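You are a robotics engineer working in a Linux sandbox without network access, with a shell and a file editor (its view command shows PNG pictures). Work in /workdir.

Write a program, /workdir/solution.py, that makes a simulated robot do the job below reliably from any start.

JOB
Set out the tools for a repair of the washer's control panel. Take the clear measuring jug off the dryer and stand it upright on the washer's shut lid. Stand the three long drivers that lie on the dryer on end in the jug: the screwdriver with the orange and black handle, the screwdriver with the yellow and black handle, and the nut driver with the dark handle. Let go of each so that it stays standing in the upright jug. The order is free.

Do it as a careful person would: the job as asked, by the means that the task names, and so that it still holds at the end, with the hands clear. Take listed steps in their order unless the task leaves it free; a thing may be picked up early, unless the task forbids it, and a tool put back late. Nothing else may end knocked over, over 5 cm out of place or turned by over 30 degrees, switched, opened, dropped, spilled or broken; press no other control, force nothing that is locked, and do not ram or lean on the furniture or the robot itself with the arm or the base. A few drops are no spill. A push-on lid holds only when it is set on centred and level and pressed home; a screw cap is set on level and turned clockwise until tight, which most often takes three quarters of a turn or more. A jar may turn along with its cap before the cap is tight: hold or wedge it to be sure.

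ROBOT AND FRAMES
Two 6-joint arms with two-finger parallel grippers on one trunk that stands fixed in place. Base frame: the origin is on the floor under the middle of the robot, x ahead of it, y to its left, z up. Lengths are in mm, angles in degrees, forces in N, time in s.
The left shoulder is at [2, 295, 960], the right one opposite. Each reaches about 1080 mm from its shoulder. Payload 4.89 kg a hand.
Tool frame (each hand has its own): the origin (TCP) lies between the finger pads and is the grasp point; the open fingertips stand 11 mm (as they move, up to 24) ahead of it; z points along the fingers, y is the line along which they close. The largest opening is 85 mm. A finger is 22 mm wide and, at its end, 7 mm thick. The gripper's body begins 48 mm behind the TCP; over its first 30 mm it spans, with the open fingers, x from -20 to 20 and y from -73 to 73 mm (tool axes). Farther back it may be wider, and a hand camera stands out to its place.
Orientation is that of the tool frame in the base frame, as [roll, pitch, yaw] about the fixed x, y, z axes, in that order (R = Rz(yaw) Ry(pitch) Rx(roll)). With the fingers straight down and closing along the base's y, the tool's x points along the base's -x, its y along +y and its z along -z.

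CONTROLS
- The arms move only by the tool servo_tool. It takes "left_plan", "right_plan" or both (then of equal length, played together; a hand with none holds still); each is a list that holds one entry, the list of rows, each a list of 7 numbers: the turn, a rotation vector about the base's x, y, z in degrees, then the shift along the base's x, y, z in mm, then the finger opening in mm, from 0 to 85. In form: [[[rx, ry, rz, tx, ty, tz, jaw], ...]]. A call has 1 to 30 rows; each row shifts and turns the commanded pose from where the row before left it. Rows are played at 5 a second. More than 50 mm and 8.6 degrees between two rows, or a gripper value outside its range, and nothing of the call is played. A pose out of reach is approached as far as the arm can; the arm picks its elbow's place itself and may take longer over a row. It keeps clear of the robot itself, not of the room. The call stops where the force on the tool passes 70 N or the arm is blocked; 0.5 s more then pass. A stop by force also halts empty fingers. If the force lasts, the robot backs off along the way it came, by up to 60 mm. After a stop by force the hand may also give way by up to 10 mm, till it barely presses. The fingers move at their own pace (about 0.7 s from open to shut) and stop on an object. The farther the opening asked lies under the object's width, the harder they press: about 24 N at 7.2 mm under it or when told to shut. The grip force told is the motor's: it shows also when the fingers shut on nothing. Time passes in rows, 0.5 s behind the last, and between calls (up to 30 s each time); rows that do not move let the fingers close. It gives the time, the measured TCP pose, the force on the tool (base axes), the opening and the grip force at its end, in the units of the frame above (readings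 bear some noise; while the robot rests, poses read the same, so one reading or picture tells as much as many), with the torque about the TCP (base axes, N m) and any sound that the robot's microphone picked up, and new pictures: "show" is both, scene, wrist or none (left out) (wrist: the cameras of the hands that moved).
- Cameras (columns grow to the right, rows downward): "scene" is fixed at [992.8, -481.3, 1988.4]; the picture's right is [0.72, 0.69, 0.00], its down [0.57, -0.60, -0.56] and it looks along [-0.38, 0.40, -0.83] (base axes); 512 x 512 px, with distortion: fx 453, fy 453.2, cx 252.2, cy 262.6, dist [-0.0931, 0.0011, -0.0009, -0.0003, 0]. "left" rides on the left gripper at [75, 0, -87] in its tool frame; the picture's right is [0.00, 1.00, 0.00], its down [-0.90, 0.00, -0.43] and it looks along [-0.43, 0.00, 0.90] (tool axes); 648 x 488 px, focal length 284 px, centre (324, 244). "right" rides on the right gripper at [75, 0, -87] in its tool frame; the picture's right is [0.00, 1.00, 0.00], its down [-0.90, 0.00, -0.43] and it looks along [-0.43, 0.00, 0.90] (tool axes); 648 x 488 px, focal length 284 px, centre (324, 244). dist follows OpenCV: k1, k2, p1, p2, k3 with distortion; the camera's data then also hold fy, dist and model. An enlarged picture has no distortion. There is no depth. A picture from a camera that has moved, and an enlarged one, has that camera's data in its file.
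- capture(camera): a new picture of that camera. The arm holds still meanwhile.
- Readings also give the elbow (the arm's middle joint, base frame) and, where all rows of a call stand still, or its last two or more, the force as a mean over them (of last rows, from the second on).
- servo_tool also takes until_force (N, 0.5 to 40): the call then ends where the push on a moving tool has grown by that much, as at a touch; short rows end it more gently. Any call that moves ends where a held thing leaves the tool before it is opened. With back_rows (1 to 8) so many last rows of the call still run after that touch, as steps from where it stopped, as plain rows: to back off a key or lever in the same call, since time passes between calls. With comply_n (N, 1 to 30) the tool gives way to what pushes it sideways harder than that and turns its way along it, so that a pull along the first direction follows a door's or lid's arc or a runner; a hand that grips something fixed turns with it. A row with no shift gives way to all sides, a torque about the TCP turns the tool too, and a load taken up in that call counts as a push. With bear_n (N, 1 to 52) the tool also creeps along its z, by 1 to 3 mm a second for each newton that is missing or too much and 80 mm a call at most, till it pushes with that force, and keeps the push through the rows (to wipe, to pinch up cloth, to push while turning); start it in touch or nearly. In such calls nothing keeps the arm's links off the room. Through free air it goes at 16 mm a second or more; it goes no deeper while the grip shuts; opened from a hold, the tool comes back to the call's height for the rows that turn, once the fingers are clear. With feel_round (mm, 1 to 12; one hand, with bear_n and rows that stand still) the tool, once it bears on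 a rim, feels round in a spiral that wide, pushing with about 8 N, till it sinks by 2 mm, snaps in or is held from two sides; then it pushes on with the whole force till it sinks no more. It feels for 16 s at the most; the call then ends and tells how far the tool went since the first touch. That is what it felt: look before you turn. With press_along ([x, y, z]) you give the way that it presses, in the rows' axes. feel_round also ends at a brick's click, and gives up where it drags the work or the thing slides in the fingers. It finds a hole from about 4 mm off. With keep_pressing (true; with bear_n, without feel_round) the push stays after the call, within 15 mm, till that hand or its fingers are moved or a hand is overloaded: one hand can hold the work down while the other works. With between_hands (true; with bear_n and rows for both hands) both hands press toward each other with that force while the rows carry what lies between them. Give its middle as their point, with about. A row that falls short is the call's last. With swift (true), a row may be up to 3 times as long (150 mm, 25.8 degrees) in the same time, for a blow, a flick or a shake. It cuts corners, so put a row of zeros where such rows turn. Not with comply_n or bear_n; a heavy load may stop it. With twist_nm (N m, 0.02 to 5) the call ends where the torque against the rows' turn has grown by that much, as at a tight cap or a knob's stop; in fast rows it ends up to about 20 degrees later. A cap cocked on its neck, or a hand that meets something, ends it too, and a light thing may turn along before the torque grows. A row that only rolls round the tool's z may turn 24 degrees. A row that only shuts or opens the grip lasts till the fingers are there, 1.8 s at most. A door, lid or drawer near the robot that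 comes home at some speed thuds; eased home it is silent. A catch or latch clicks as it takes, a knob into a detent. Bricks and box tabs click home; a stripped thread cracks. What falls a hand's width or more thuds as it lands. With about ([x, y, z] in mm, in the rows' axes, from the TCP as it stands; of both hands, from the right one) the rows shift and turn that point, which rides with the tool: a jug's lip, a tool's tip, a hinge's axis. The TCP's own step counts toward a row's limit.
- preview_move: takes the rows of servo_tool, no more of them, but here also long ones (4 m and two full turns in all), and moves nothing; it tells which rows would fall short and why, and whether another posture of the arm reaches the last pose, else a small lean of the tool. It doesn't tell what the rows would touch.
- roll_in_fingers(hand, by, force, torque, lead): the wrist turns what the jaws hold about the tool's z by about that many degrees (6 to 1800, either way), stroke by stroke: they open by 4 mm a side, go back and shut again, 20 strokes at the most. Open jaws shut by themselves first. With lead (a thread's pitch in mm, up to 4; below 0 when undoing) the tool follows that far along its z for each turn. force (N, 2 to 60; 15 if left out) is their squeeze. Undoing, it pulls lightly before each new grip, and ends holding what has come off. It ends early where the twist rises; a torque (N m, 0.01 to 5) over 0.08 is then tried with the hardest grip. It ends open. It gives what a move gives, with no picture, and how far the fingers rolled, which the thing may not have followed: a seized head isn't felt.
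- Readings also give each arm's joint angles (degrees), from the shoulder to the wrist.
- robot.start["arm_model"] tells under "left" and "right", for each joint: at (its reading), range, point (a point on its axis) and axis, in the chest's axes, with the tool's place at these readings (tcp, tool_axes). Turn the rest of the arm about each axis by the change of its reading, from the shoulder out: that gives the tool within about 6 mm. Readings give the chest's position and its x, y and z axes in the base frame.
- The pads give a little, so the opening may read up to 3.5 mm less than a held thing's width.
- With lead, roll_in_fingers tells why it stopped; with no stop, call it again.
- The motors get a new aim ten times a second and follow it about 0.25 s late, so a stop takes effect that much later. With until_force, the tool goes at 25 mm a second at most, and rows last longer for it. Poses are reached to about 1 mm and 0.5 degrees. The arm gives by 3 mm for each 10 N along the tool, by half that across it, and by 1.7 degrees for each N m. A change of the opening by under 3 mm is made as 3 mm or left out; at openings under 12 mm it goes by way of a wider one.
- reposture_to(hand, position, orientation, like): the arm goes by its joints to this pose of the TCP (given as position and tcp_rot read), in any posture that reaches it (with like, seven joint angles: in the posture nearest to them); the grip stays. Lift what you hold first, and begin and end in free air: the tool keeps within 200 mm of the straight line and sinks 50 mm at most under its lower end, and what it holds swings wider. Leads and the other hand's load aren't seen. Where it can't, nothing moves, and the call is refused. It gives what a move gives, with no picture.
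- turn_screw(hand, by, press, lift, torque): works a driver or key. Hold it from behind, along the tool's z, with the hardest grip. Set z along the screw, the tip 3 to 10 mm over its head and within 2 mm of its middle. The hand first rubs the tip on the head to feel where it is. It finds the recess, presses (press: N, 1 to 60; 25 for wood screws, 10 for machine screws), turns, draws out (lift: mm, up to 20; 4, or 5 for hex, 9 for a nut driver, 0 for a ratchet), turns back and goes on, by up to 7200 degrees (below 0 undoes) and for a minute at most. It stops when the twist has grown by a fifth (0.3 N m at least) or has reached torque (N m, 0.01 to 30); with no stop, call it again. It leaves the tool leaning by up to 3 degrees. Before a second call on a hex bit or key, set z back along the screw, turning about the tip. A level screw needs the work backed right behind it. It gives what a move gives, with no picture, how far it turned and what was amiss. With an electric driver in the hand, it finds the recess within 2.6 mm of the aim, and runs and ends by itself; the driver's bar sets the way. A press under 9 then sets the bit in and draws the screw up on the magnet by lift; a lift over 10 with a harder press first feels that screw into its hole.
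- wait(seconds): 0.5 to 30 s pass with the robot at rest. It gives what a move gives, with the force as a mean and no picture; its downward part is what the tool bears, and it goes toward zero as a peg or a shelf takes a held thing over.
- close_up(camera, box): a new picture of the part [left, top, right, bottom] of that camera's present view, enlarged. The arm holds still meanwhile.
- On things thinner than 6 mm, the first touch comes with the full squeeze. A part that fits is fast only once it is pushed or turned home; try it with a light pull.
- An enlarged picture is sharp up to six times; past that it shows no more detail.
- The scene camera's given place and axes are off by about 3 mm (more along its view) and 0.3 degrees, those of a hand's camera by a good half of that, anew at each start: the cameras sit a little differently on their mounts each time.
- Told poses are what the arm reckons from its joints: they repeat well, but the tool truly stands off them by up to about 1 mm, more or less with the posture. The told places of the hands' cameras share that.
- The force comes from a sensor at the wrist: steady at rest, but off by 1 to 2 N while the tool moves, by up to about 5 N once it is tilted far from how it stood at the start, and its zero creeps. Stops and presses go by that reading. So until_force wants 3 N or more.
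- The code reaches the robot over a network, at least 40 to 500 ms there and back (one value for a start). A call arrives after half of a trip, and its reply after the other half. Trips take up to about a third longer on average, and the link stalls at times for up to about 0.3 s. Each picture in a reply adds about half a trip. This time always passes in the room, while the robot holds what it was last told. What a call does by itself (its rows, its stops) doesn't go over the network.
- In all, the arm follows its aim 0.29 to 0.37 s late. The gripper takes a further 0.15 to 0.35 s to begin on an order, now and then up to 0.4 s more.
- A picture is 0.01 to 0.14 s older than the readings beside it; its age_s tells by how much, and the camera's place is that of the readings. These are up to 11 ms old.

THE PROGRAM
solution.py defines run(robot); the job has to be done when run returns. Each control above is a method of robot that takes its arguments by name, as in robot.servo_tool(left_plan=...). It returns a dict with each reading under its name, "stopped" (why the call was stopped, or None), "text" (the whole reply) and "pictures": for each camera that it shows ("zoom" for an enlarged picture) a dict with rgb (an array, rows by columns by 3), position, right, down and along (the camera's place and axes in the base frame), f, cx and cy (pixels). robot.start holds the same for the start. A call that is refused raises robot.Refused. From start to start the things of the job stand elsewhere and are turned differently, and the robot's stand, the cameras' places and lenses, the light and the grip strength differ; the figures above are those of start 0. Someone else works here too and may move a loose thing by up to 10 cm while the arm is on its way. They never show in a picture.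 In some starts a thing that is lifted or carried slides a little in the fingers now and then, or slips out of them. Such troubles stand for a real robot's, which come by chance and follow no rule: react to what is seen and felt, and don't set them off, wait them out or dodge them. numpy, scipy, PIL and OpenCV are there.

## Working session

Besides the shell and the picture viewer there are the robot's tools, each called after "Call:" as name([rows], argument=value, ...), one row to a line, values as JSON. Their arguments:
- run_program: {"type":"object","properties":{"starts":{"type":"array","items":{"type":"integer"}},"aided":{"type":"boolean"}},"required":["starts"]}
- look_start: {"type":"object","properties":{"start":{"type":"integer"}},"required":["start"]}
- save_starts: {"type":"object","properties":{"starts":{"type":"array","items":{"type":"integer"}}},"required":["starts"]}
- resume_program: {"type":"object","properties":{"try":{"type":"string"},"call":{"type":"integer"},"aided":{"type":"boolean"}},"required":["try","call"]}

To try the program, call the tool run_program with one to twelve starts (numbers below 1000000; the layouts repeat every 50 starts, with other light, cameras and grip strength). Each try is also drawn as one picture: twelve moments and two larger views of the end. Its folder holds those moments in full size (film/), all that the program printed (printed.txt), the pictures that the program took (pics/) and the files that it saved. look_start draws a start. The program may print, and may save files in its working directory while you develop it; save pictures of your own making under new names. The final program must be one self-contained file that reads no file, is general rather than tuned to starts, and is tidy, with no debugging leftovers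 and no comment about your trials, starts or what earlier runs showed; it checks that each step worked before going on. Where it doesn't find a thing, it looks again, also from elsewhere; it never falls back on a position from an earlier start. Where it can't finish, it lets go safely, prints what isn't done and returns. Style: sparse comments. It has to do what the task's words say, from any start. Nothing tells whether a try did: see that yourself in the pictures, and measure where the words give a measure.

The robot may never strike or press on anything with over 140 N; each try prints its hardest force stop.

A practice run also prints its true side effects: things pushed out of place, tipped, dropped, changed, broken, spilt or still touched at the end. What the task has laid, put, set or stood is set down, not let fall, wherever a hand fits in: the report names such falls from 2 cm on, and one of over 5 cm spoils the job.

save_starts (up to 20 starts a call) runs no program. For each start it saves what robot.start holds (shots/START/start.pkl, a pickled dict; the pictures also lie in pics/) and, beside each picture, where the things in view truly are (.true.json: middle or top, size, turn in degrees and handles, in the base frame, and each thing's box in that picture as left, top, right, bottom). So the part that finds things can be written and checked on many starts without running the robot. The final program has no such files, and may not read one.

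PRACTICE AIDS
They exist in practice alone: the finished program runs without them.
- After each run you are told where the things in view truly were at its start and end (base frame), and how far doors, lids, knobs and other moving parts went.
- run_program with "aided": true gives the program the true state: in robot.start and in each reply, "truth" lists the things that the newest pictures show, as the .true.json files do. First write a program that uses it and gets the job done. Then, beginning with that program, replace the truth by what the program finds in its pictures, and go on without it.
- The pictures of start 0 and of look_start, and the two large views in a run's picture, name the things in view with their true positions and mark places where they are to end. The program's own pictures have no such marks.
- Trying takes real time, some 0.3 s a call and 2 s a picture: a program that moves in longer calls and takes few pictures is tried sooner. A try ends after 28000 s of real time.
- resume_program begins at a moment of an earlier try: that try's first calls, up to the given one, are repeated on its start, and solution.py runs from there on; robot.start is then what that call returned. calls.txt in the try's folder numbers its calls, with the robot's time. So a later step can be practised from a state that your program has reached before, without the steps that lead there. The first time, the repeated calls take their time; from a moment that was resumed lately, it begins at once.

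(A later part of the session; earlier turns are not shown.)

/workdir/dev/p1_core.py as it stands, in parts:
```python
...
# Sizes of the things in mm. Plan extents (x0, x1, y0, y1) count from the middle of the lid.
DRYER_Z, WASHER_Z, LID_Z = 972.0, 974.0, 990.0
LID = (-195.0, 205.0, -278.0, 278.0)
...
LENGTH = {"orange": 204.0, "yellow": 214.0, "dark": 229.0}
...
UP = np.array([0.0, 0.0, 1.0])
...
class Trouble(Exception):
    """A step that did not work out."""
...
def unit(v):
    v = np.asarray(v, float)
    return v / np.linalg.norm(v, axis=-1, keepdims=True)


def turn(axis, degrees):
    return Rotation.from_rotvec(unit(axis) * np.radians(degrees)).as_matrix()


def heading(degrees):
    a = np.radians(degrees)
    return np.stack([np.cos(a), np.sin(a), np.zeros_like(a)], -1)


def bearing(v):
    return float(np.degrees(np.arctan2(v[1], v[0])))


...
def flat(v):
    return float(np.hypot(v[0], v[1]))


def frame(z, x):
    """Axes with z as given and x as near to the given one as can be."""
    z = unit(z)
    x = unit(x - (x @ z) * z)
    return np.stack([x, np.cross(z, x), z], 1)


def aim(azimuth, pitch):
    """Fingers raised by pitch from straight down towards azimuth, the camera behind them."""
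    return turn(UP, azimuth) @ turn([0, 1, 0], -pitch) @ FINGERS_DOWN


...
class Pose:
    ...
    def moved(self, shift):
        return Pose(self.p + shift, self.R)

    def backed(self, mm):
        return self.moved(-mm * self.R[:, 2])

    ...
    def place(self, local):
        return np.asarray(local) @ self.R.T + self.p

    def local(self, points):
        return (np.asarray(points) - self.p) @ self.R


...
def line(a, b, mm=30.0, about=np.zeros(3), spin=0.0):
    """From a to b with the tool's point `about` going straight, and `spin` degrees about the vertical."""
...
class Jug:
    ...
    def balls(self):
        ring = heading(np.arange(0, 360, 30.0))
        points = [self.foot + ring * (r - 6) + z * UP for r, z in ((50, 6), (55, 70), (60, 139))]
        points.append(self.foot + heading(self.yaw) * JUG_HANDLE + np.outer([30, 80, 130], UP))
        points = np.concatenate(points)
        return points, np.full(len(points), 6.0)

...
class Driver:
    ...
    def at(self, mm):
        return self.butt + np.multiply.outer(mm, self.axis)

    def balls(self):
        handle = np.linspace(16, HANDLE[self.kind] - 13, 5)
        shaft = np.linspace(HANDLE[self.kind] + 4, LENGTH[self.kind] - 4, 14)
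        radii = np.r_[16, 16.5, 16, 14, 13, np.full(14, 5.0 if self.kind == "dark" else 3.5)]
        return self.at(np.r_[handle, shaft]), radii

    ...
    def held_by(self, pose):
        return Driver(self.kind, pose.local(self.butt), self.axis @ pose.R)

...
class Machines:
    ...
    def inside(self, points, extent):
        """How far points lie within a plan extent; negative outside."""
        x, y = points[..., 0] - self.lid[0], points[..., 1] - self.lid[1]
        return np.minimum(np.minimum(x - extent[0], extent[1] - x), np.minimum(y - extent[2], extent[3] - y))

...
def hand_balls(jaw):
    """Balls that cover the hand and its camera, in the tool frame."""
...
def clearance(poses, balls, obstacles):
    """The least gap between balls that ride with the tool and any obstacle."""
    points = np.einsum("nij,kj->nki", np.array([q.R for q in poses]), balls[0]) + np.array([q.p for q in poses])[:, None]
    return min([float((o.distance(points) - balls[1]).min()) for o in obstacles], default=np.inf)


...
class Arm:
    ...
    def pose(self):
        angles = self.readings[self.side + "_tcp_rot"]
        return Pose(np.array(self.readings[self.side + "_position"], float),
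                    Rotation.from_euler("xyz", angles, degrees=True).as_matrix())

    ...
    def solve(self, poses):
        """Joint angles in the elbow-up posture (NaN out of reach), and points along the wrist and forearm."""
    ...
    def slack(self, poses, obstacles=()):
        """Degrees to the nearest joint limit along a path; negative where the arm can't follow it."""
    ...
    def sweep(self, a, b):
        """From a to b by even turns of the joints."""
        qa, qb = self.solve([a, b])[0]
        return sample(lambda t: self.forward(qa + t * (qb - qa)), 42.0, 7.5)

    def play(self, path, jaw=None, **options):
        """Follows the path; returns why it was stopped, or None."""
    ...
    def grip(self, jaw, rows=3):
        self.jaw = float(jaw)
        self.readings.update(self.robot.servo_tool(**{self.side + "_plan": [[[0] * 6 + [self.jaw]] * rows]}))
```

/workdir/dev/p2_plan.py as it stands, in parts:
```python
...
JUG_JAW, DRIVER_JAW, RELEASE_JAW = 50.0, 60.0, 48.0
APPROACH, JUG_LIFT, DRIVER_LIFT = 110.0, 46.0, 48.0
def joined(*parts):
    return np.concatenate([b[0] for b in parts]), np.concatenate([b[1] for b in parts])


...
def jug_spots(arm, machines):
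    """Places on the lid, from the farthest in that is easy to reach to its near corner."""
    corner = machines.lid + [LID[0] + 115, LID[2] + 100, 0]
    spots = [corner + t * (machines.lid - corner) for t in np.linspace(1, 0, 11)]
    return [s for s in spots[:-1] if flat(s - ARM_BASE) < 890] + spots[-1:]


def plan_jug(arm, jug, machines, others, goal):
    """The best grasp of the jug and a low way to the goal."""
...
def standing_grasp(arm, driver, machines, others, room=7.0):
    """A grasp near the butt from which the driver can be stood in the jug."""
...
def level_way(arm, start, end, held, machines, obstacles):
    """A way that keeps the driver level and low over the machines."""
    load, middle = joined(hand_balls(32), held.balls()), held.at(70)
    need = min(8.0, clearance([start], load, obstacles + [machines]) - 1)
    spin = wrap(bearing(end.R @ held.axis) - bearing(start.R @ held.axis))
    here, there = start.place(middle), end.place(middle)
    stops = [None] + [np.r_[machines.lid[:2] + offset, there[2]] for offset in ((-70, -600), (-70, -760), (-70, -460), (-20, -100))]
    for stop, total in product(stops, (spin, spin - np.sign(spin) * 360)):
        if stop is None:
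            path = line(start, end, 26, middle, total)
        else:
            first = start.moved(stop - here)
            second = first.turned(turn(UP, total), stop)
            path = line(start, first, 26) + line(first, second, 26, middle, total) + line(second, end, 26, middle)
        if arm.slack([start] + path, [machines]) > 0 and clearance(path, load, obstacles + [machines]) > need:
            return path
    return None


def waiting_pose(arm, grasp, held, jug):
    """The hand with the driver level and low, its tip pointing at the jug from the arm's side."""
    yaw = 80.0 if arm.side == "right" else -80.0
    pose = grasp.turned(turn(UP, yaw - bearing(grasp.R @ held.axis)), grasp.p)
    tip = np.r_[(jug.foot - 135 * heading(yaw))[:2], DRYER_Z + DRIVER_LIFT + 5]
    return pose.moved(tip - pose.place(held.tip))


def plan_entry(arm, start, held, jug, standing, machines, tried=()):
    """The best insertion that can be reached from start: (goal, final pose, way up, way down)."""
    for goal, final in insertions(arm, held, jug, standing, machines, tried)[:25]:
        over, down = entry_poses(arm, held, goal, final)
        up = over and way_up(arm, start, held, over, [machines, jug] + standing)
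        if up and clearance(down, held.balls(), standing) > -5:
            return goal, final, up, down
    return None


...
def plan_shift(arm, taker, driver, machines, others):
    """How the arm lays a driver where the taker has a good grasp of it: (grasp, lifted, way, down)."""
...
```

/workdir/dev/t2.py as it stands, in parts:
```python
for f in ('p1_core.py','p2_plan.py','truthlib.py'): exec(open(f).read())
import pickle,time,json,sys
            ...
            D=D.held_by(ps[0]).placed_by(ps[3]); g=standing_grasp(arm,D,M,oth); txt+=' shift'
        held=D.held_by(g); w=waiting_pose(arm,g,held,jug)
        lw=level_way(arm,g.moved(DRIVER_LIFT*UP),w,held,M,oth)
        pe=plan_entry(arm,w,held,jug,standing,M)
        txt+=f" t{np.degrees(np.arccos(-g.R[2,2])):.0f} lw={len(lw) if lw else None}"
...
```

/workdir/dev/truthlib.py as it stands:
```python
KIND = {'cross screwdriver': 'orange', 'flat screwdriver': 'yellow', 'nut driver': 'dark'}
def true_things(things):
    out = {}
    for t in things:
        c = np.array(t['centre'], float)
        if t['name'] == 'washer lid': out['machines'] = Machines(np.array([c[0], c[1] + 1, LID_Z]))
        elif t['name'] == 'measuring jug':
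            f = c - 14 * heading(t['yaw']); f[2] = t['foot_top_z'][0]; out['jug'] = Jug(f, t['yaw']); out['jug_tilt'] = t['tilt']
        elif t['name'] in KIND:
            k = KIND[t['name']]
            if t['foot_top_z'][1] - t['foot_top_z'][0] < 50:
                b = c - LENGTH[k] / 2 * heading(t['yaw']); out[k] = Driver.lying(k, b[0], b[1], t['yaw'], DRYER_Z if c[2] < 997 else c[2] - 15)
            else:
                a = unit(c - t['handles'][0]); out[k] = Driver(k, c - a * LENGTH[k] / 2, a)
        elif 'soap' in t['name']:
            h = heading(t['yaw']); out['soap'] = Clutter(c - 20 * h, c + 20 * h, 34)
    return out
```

View /tmp/a.png

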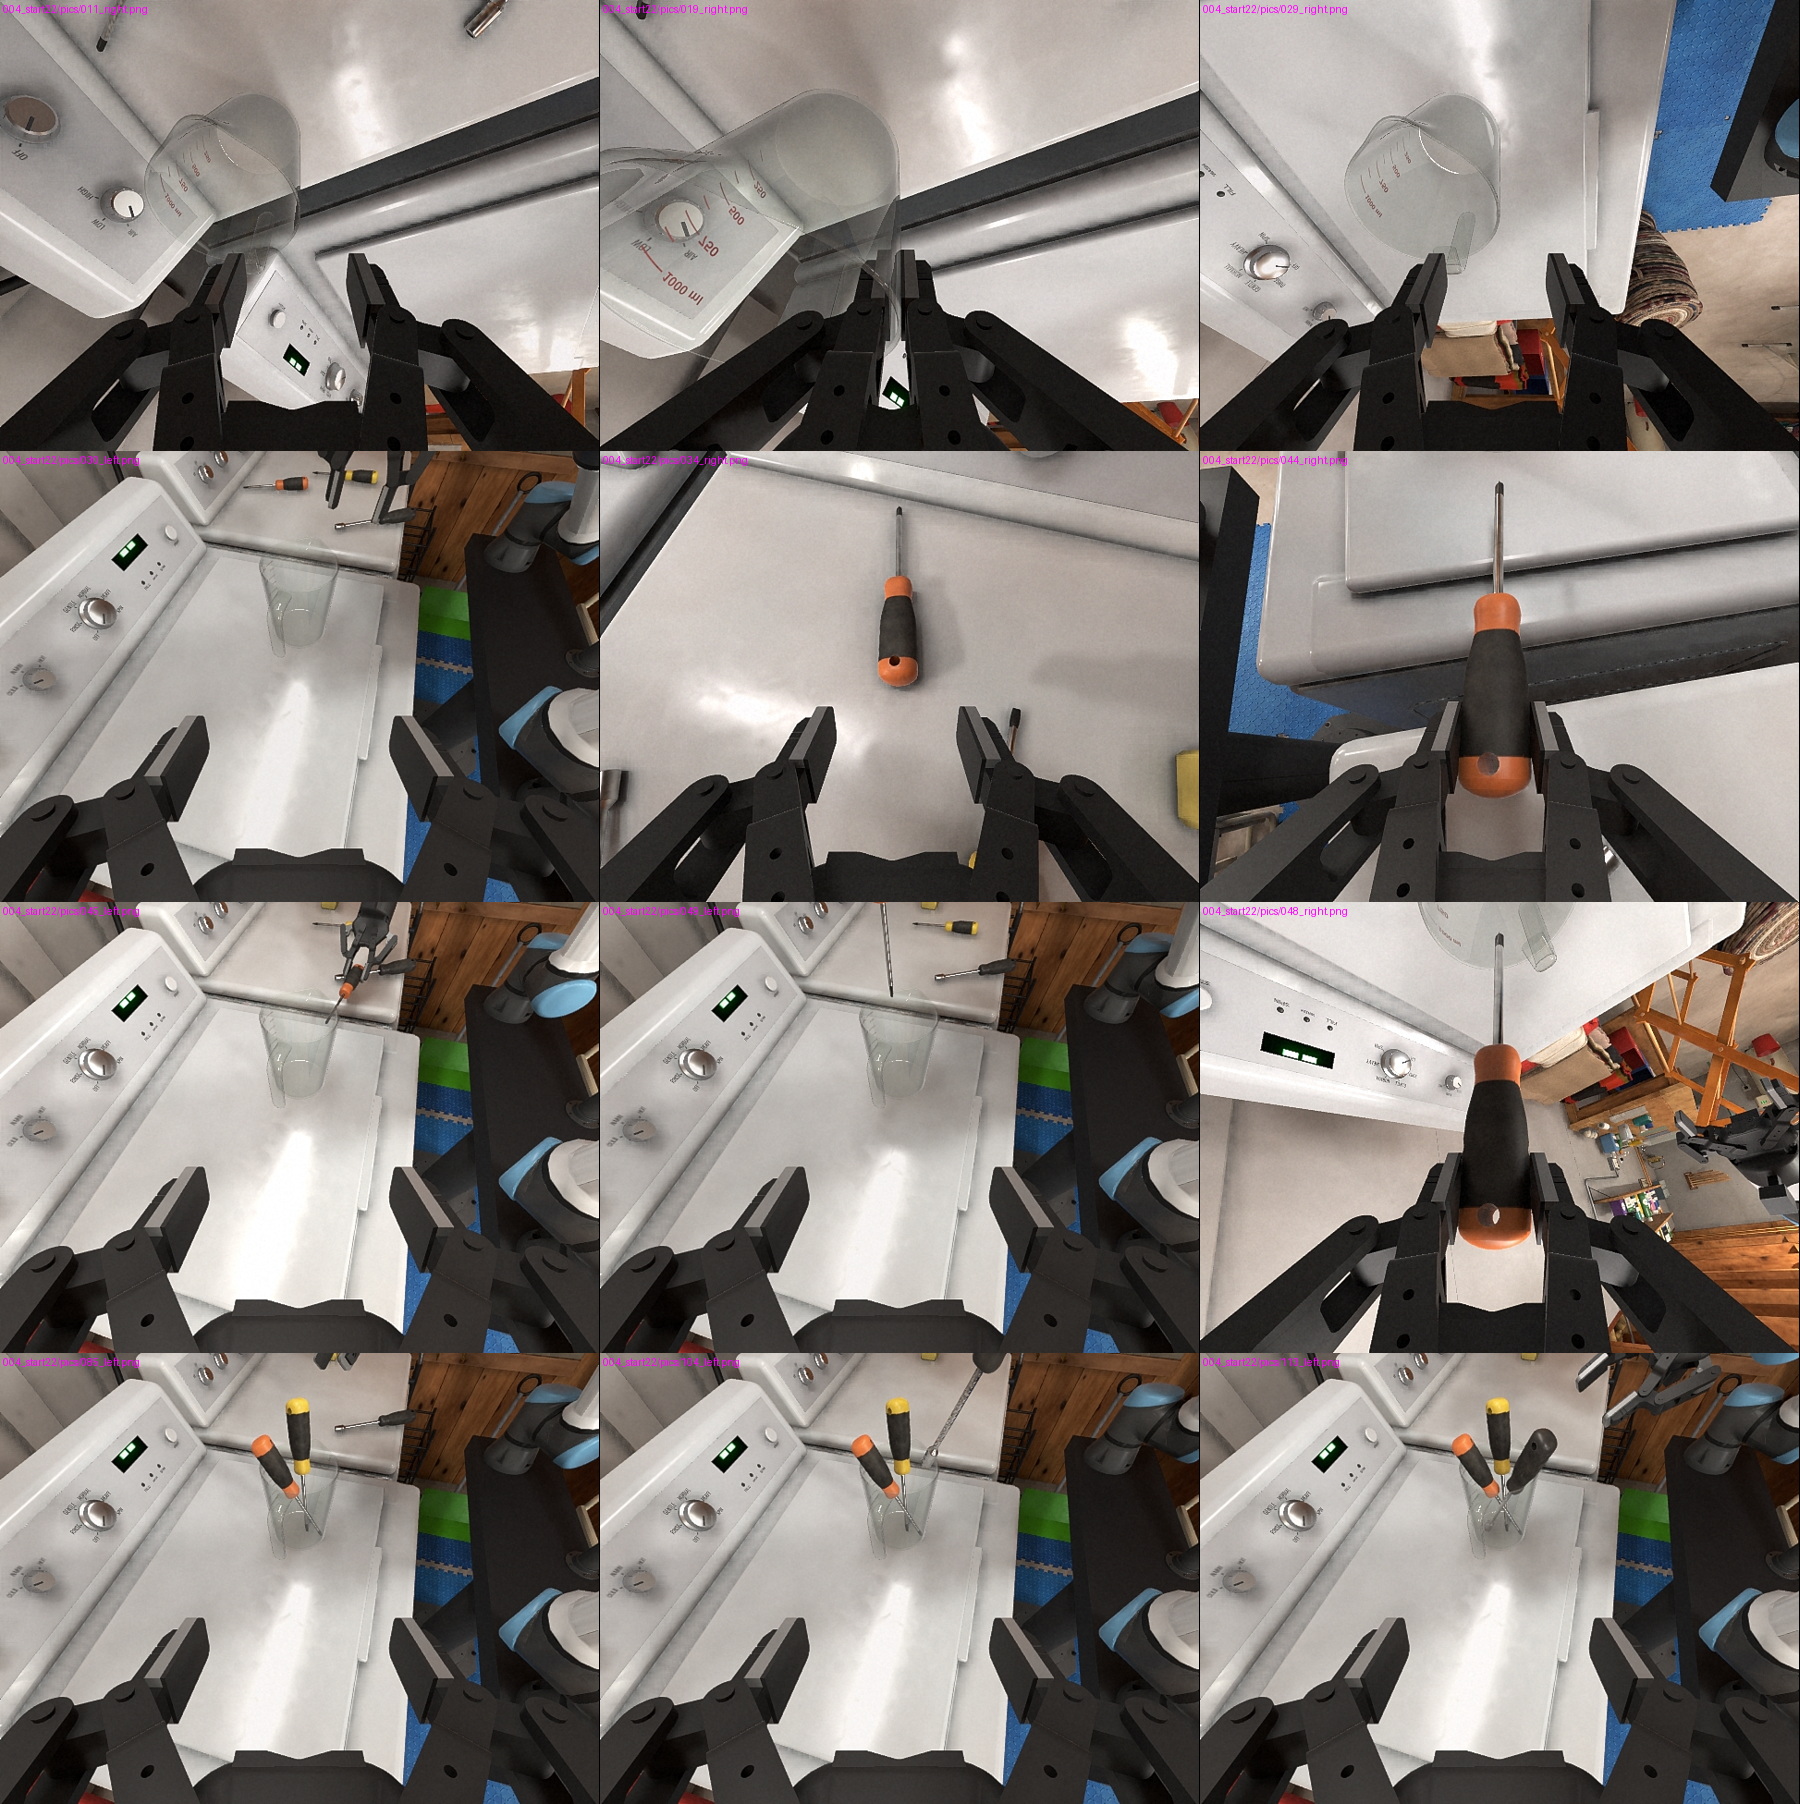

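```bash
cd /workdir/dev; df -h . | tail -1; du -sh ../runs/004_start22
sed -i 's/DRYER_Z, WASHER_Z, LID_Z = 972.0, 974.0, 990.0/DRYER_Z, LID_Z = 972.0, 992.0/' p1_core.py
python3 - <<'EOF'
s=open('p2_plan.py').read()
a=s.index('def waiting_pose'); b=s.index('def plan_entry')
s=s[:a]+'''def waiting_poses(arm, pose, held, jug):
    """The hand with the driver level and low beside the jug, on the arm's side of it."""
    ahead, side = bearing(jug.foot - arm.base), arm.mirror[1]
    poses = []
    for off, shift in ((60, -90), (-90, -90), (45, -90), (-65, -90), (-45, -90)):
        yaw = ahead + side * off
        turned = pose.turned(turn(UP, yaw - bearing(pose.R @ held.axis)), pose.p)
        for apart in range(130, 330, 20):
            middle = np.r_[(jug.foot + apart * heading(side * shift))[:2], DRYER_Z + 13.5 + DRIVER_LIFT]
            waiting = turned.moved(middle - turned.place(held.at(70)))
            if clearance([waiting], joined(hand_balls(32), held.balls()), [jug]) > 55:
                break
        if arm.slack([waiting]) > 4:
            poses.append(waiting)
    roll = arm.solve([pose])[0][0, 5]
    return sorted(poses, key=lambda q: arm.solve([q])[0][0, 5] * roll < 0)


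'''+s[b:]
s=s.replace("((-70, -600), (-70, -760), (-70, -460), (-20, -100))]","product((-70, -140), (-520, -640, -760, -880))]")
open('p2_plan.py','w').write(s)
s=open('t2.py').read()
s=s.replace("""held=D.held_by(g); w=waiting_pose(arm,g,held,jug)
        lw=level_way(arm,g.moved(DRIVER_LIFT*UP),w,held,M,oth)
        pe=plan_entry(arm,w,held,jug,standing,M)""","""held=D.held_by(g); pe=lw=None
        for wi,w in enumerate(waiting_poses(arm,g,held,jug)):
            lw=level_way(arm,g.moved(DRIVER_LIFT*UP),w,held,M,oth)
            pe=lw and plan_entry(arm,w,held,jug,standing,M)
            if pe: txt+=f' w{wi} up{len(pe[2])}'; break""")
open('t2.py','w').write(s)
EOF
python3 t2.py | cut -d'|' -f2-
```

```text
/dev/vda        252G  1.6G   80G   2% /
26M	../runs/004_start22
 w0 up25 t43 lw=8 a-60 l11 c18/99 | shift w2 up26 t43 lw=7 a90 l22 c12/13 | w0 up27 t29 lw=16 a165 l22 c21/5 | 1.5s
 w1 up24 t43 lw=6 a105 l18 c9/99 | w0 up22 t43 lw=13 a-105 l22 c13/8 | w0 up27 t36 lw=21 a165 l22 c22/8 | 1.0s
 shift w1 up26 t43 lw=6 a60 l11 c18/99 | w3 up24 t43 lw=41 a-75 l22 c12/14 | w0 up28 t36 lw=17 a-150 l17 c21/10 | 2.2s
 shift w0 up25 t43 lw=12 a-60 l11 c18/99 | w2 up27 t36 lw=14 a60 l22 c11/10 | w0 up27 t43 lw=9 a165 l17 c20/6 | 1.6s
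 shift w1 up26 t43 lw=8 a60 l11 c18/99 | w3 up24 t43 lw=44 a-75 l22 c12/14 | w0 up28 t43 lw=14 a-150 l22 c22/7 | 2.2s
 w0 up26 t29 lw=9 a60 l11 c17/99 | w0 up24 t43 lw=12 a-75 l22 c12/14 | w0 up25 t43 lw=21 a-150 l17 c21/10 | 0.7s
 shift w1 up27 t43 lw=13 a60 l11 c18/99 | w3 up24 t43 lw=26 a-75 l22 c12/14 | w0 up25 t29 lw=24 a-150 l17 c20/10 | 2.3s
 w1 up25 t43 lw=13 a60 l11 c18/99 | shift w3 up24 t43 lw=47 a-75 l22 c12/14 | w0 up25 t43 lw=17 a-150 l17 c21/10 | 2.3s
 shift w0 up25 t43 lw=13 a-60 l11 c18/99 | w4 up27 t43 lw=62 a90 l22 c13/13 | w0 up27 t43 lw=23 a165 l22 c21/5 | 2.4s
 shift w0 up25 t43 lw=14 a-60 l11 c18/99 | shift w2 up29 t43 lw=8 a90 l22 c13/13 | w0 up27 t43 lw=11 a165 l22 c21/5 | 1.7s
 w0 up25 t43 lw=7 a-60 l11 c18/99 | w4 up29 t43 lw=49 a90 l22 c13/13 | w0 up28 t36 lw=16 a165 l22 c21/5 | 2.2s
 w1 up25 t43 lw=12 a60 l11 c18/99 | w0 up24 t43 lw=19 a-75 l22 c12/14 | w0 up25 t43 lw=15 a-150 l17 c21/10 | 1.0s
 shift w1 up25 t43 lw=8 a60 l11 c18/99 | w0 up24 t43 lw=13 a-75 l22 c12/14 | w0 up26 t43 lw=21 a-165 l22 c21/5 | 1.2s
 shift w1 up26 t43 lw=3 a105 l18 c9/99 | w2 up28 t43 lw=15 a-150 l22 c15/10 | w0 up28 t43 lw=18 a135 l22 c15/1 | 1.9s
 w0 up24 t43 lw=11 a-105 l18 c9/99 | w0 up25 t43 lw=4 a150 l22 c15/10 | w0 up22 t43 lw=19 a-135 l22 c18/1 | 0.7s
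 shift w1 up25 t43 lw=13 a60 l11 c18/99 | w3 up24 t43 lw=36 a-75 l22 c12/14 | w0 up26 t43 lw=16 a-165 l22 c21/5 | 2.3s
 w1 up25 t43 lw=12 a60 l11 c18/99 | w0 up24 t43 lw=8 a-75 l22 c12/14 | w0 up25 t43 lw=24 a-150 l17 c21/10 | 1.0s
 w1 up25 t43 lw=8 a60 l11 c18/99 | w0 up24 t43 lw=15 a-75 l22 c12/14 | w0 up26 t43 lw=15 a-165 l22 c21/5 | 1.1s
 shift w1 up26 t43 lw=8 a60 l11 c18/99 | shift w3 up24 t43 lw=58 a-75 l22 c12/14 | w0 up25 t43 lw=7 a-150 l17 c21/10 | 2.4s
 shift w1 up24 t43 lw=9 a105 l18 c9/99 | shift w3 up25 t43 lw=59 a-135 l22 c14/10 | w0 up26 t43 lw=17 a165 l22 c16/3 | 2.2s
 w1 up26 t43 lw=7 a60 l11 c18/99 | w3 up24 t43 lw=21 a-75 l22 c12/14 | w0 up28 t43 lw=22 a-150 l22 c22/7 | 2.1s
 w0 up25 t43 lw=12 a-60 l11 c18/99 | w4 up27 t43 lw=38 a90 l22 c13/13 | w0 up27 t43 lw=24 a165 l22 c21/5 | 2.1s
 w0 up25 t43 lw=15 a-60 l11 c18/99 | t43 lw=None NOENTRY w4 up27 t43 lw=68 a75 l22 c25/17 | 3.1s
 w0 up25 t29 lw=6 a60 l11 c17/99 | shift w0 up24 t43 lw=10 a-75 l22 c12/14 | w0 up26 t43 lw=16 a-165 l22 c21/5 | 0.9s
 shift w1 up25 t43 lw=12 a60 l11 c18/99 | shift w0 up24 t43 lw=17 a-75 l22 c12/14 | w0 up26 t43 lw=23 a-165 l22 c21/5 | 1.4s
 w1 up25 t43 lw=16 a60 l11 c18/99 | shift w3 up24 t43 lw=46 a-75 l22 c12/14 | w0 up25 t43 lw=10 a-150 l17 c21/10 | 2.2s
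 shift w1 up26 t43 lw=11 a60 l11 c18/99 | w0 up24 t43 lw=21 a-75 l22 c12/14 | w0 up25 t43 lw=18 a-150 l17 c21/10 | 1.1s
 w1 up26 t36 lw=11 a60 l17 c10/99 | w0 up24 t43 lw=11 a-75 l22 c12/14 | w0 up27 t43 lw=10 a150 l22 c26/16 | 1.2s
 w1 up25 t43 lw=7 a60 l11 c18/99 | w0 up24 t43 lw=15 a-75 l22 c12/14 | w0 up25 t43 lw=24 a-150 l17 c21/10 | 1.0s
 shift w1 up24 t43 lw=11 a75 l11 c22/99 | w1 up26 t43 lw=19 a105 l17 c17/2 | w3 up22 t43 lw=25 a-90 l22 c17/6 | 2.7s
```

```bash
cd /workdir/dev; cat > exec_aided.py <<'EOF'

import json
def look_from(point, target, up_hint):
    R = frame(target - point, up_hint) @ turn([0, 1, 0], 8)
    return Pose(point - R @ [75, 0, -87], R)

def project(pic, P):
    d = np.asarray(P, float) - pic['position']
    z = d @ pic['along']; x = d @ pic['right'] / z; y = d @ pic['down'] / z
    return np.stack([pic['f']*x + pic['cx'], pic.get('fy', pic['f'])*y + pic['cy']], -1)

def run(robot):
    np.set_printoptions(suppress=True, precision=1)
    LOG = []
    try: run2(robot, LOG)
    finally: json.dump(LOG, open('log.json', 'w'))

def run2(robot, LOG):
    rd = dict(robot.start); R, L = Arm(robot, 'right', rd), Arm(robot, 'left', rd)
    T = true_things(rd['truth']); M = T['machines']; raw = {t['name']: t for t in rd['truth']}; last = dict(rd['pictures'])
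    def note(r):
        T.update(true_things(r['truth'])); raw.update({t['name']: t for t in r['truth']})
    def keep(tag, cam, r, key):
        note(r); p = r['pictures'][key]
        LOG.append(dict(tag=tag, cam=cam, key=key, position=list(p['position']), cx=p['cx'], f=p['f'], age=p['age_s'], truth=list(raw.values()), seen=[t['name'] for t in r['truth']],
                        **{s: [rd[s + '_position'], rd[s + '_tcp_rot'], rd[s + '_grip_width']] for s in ('left', 'right')}))
    def snap(tag, *cams):
        for c in cams:
            r = robot.capture(camera=c); keep(tag, c, r, c); last[c] = r['pictures'][c]
    def zoom(tag, cam, point, size):
        p = last[cam]; u, v = project(p, point); h = size * p['f'] / ((point - p['position']) @ p['along'])
        H, W = p['rgb'].shape[:2]
        box = [int(max(u - h, 0)), int(max(v - h, 0)), int(min(u + h, W)), int(min(v + h, H))]
        if box[2] > box[0] + 20 and box[3] > box[1] + 20: keep(tag, cam, robot.close_up(camera=cam, box=box), 'zoom')
    def show(tag, a=R, st=None):
        note(rd)
        print(tag, 't', rd['t'], 'stop', st and st[:150], 'w', a.width, 'F', a.force, [l for l in rd['text'].split('\n') if not l.startswith(('left', 'right', 'chest', 't:', 'stopped'))])
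        return st
    def travel(a, goal, jaw, obst):
        start = a.pose
        for up in (0, 60, 120, 180):
            k = [start, start.moved(up * UP - 0.4 * up * unit((start.p - a.base) * [1, 1, 0])), goal.moved(up * UP - 0.4 * up * unit((goal.p - a.base) * [1, 1, 0])), goal]
            if np.isnan(a.solve(k)[0]).any(): continue
            path = [q for u, v in zip(k, k[1:]) for q in a.sweep(u, v)]
            if clearance(path, hand_balls(85), obst) > min(30, clearance([start, goal], hand_balls(85), obst) - 3):
                st = a.play(path, jaw)
                if st: show('travel', a, st)
                note(rd); return
        raise Trouble('no way')
    def obst(skip=None):
        return [T[k] for k in ('jug', 'soap', *LENGTH) if k in T and k != skip]
    def where():
        return {n: np.array(t['centre']) for n, t in raw.items()}
    seen = where()
    def moved(tag, *but):
        now = where()
        for n in now:
            if n in seen and np.linalg.norm(now[n] - seen[n]) > 6 and not any(b == KIND.get(n) or b in n for b in but):
                print('!!MOVED', tag, n, seen[n], now[n], raw[n].get('yaw'), raw[n].get('tilt'), 'tcp', R.pose.p, rd['t'])
        seen.update(now)
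    def carry(tag, path, name):
        """play in parts and watch the thing in the tool frame"""
        note(rd); ref = R.pose.local(raw[name]['centre'])
        for i in range(0, len(path), 8):
            st = R.play(path[i:i + 8]); note(rd)
            now = R.pose.local(raw[name]['centre'])
            if st or np.linalg.norm(now - ref) > 3.5:
                print('!!SLID', tag, name, i, len(path), now - ref, raw[name]['centre'], raw[name]['tilt'], 'tcp', R.pose.p); show(tag, R, st); ref = now
                snap('slid', 'right', 'left')
                if st or R.width < 1.5: return False
        return True
    travel(L, Pose(np.array([500., 420, 1360]), aim(0, 15)), 85, [M]); snap('survey', 'left')
    travel(R, Pose(np.array([500., -250, 1360]), aim(0, 15)), 85, [M]); snap('survey', 'right', 'scene'); moved('survey')
    def overview():
        travel(R, Pose(np.array([M.lid[0] - 185, M.lid[1] - 735, 1400]), aim(0, 13)), 85, [M] + obst()); snap('overview', 'right'); moved('overview')
    overview()
    travel(R, Pose(np.array([M.lid[0] - 30, M.lid[1] - 680, 1350]), aim(0, 24)), 85, [M]); snap('back', 'right'); moved('back')
    zoom('jugzoom', 'right', T['jug'].foot + 70 * UP, 130); zoom('jugzoom', 'scene', T['jug'].foot + 70 * UP, 130)
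    goal = jug_spots(R, M)[0]
    eye = goal + [-90, 330, 420]
    travel(L, look_from(eye, goal + 130 * UP, eye - goal), 85, [M]); snap('empty', 'left')
    for attempt in range(6):
        J = T['jug']
        if T['jug_tilt'] > 10: print('JUG FELL'); return
        if M.inside(J.foot, LID) > 55: break
        grasp, lifted, path, down = plan_jug(R, J, M, obst('jug'), goal)
        travel(R, grasp.backed(APPROACH), JUG_JAW, [M] + obst()); snap('prejug', 'right'); moved('prejug')
        if flat(T['jug'].foot - J.foot) > 4: continue
        st = R.play(line(R.pose, grasp, 12), until_force=8); note(rd); moved('injug')
        if st or flat(T['jug'].foot - J.foot) > 8:
            show('in', R, st); R.play(line(R.pose, R.pose.backed(APPROACH), 15)); continue
        R.grip(0, 4); show('shut jug')
        if carry('jug', line(R.pose, lifted, 10) + path, 'measuring jug'):
            snap('jugheld', 'right', 'left')
            R.play(line(R.pose, down.moved(14 * UP), 6))
            st = R.play(line(R.pose, down.moved(-10 * UP), 1.2), until_force=4); print('dz', R.pose.p - down.p, bool(st))
        R.grip(JUG_JAW)
        R.play(line(R.pose, R.pose.backed(APPROACH), 15)); snap('jugset', 'right', 'left'); print(T['jug'], T['jug_tilt']); moved('jugset', 'jug')
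        zoom('jugsetzoom', 'left', T['jug'].foot + 90 * UP, 170)
    standing = []
    for k in LENGTH:
        name = [n for n in KIND if KIND[n] == k][0]
        for attempt in range(6):
            oth = obst(k); D = T[k]
            g = standing_grasp(R, D, M, oth); ps = None
            if g is None:
                ps = plan_shift(R, R, D, M, oth); g = ps[0]
            travel(R, g.backed(APPROACH), DRIVER_JAW, [M] + obst()); snap('pre_' + k, 'right'); moved('pre ' + k)
            if flat(T[k].butt - D.butt) > 4: continue
            R.play(line(R.pose, g.backed(25), 20))
            st = R.play(line(R.pose, g, 5), until_force=8); note(rd); moved('in ' + k)
            if st or flat(T[k].butt - D.butt) > 8:
                show('in', R, st); R.play(line(R.pose, R.pose.backed(APPROACH), 15)); continue
            R.grip(0, 4); show('shut ' + k)
            held = D.held_by(g); lift = line(R.pose, g.moved(DRIVER_LIFT * UP), 10)
            def lost():
                R.grip(DRIVER_JAW); R.play(line(R.pose, R.pose.backed(60), 20)); moved('lost'); overview(); snap('lost', 'left', 'scene')
            if ps:
                if not carry('shift', lift + ps[2], name): lost(); continue
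                R.play(line(R.pose, ps[3].moved(8 * UP), 10))
                R.play(line(R.pose, ps[3].moved(-3 * UP), 1.2), until_force=4); print('shift dz', R.pose.p - ps[3].p)
                R.grip(DRIVER_JAW); R.play(line(R.pose, R.pose.backed(APPROACH), 20)); snap('shifted_' + k, 'right'); moved('shifted', k); continue
            for w in waiting_poses(R, g, held, T['jug']):
                lw = level_way(R, lift[-1], w, held, M, oth)
                if lw and plan_entry(R, w, held, T['jug'], [T[s] for s in standing], M): break
            if not carry('level', lift + lw, name): lost(); continue
            snap('wait_' + k, 'right', 'left'); moved('wait', k)
            G, final, up, dn = plan_entry(R, R.pose, held, T['jug'], [T[s] for s in standing], M)
            if not carry('up', up, name): lost(); continue
            snap('mouth_' + k, 'right', 'left'); moved('mouth', k)
            if not carry('down', dn, name): lost(); continue
            st = R.play(line(R.pose, final.moved(G.axis * 12), 1.2), until_force=3.5); print('short', round((final.p - R.pose.p) @ G.axis, 1), bool(st))
            snap('bottom_' + k, 'left')
            R.grip(RELEASE_JAW, 4); show('open')
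            R.play(line(R.pose, R.pose.backed(90), 12)); snap('stood_' + k, 'right', 'left'); moved('stood', k)
            zoom('stoodzoom_' + k, 'left', T['jug'].foot + 110 * UP, 170)
            standing.append(k)
            print('   plan lean', round(np.degrees(np.arccos(-G.axis[2]))), round(bearing(-G.axis)), 'is', [(s, round(np.degrees(np.arccos(-T[s].axis[2]))), round(bearing(-T[s].axis))) for s in standing], T['jug'].foot, T['jug_tilt'])
            break
        if k == 'orange': overview()
    overview(); snap('end', 'left', 'scene')
EOF
cat p1_core.py p2_plan.py truthlib.py exec_aided.py > ../solution.py
```

```text
(no output)
```

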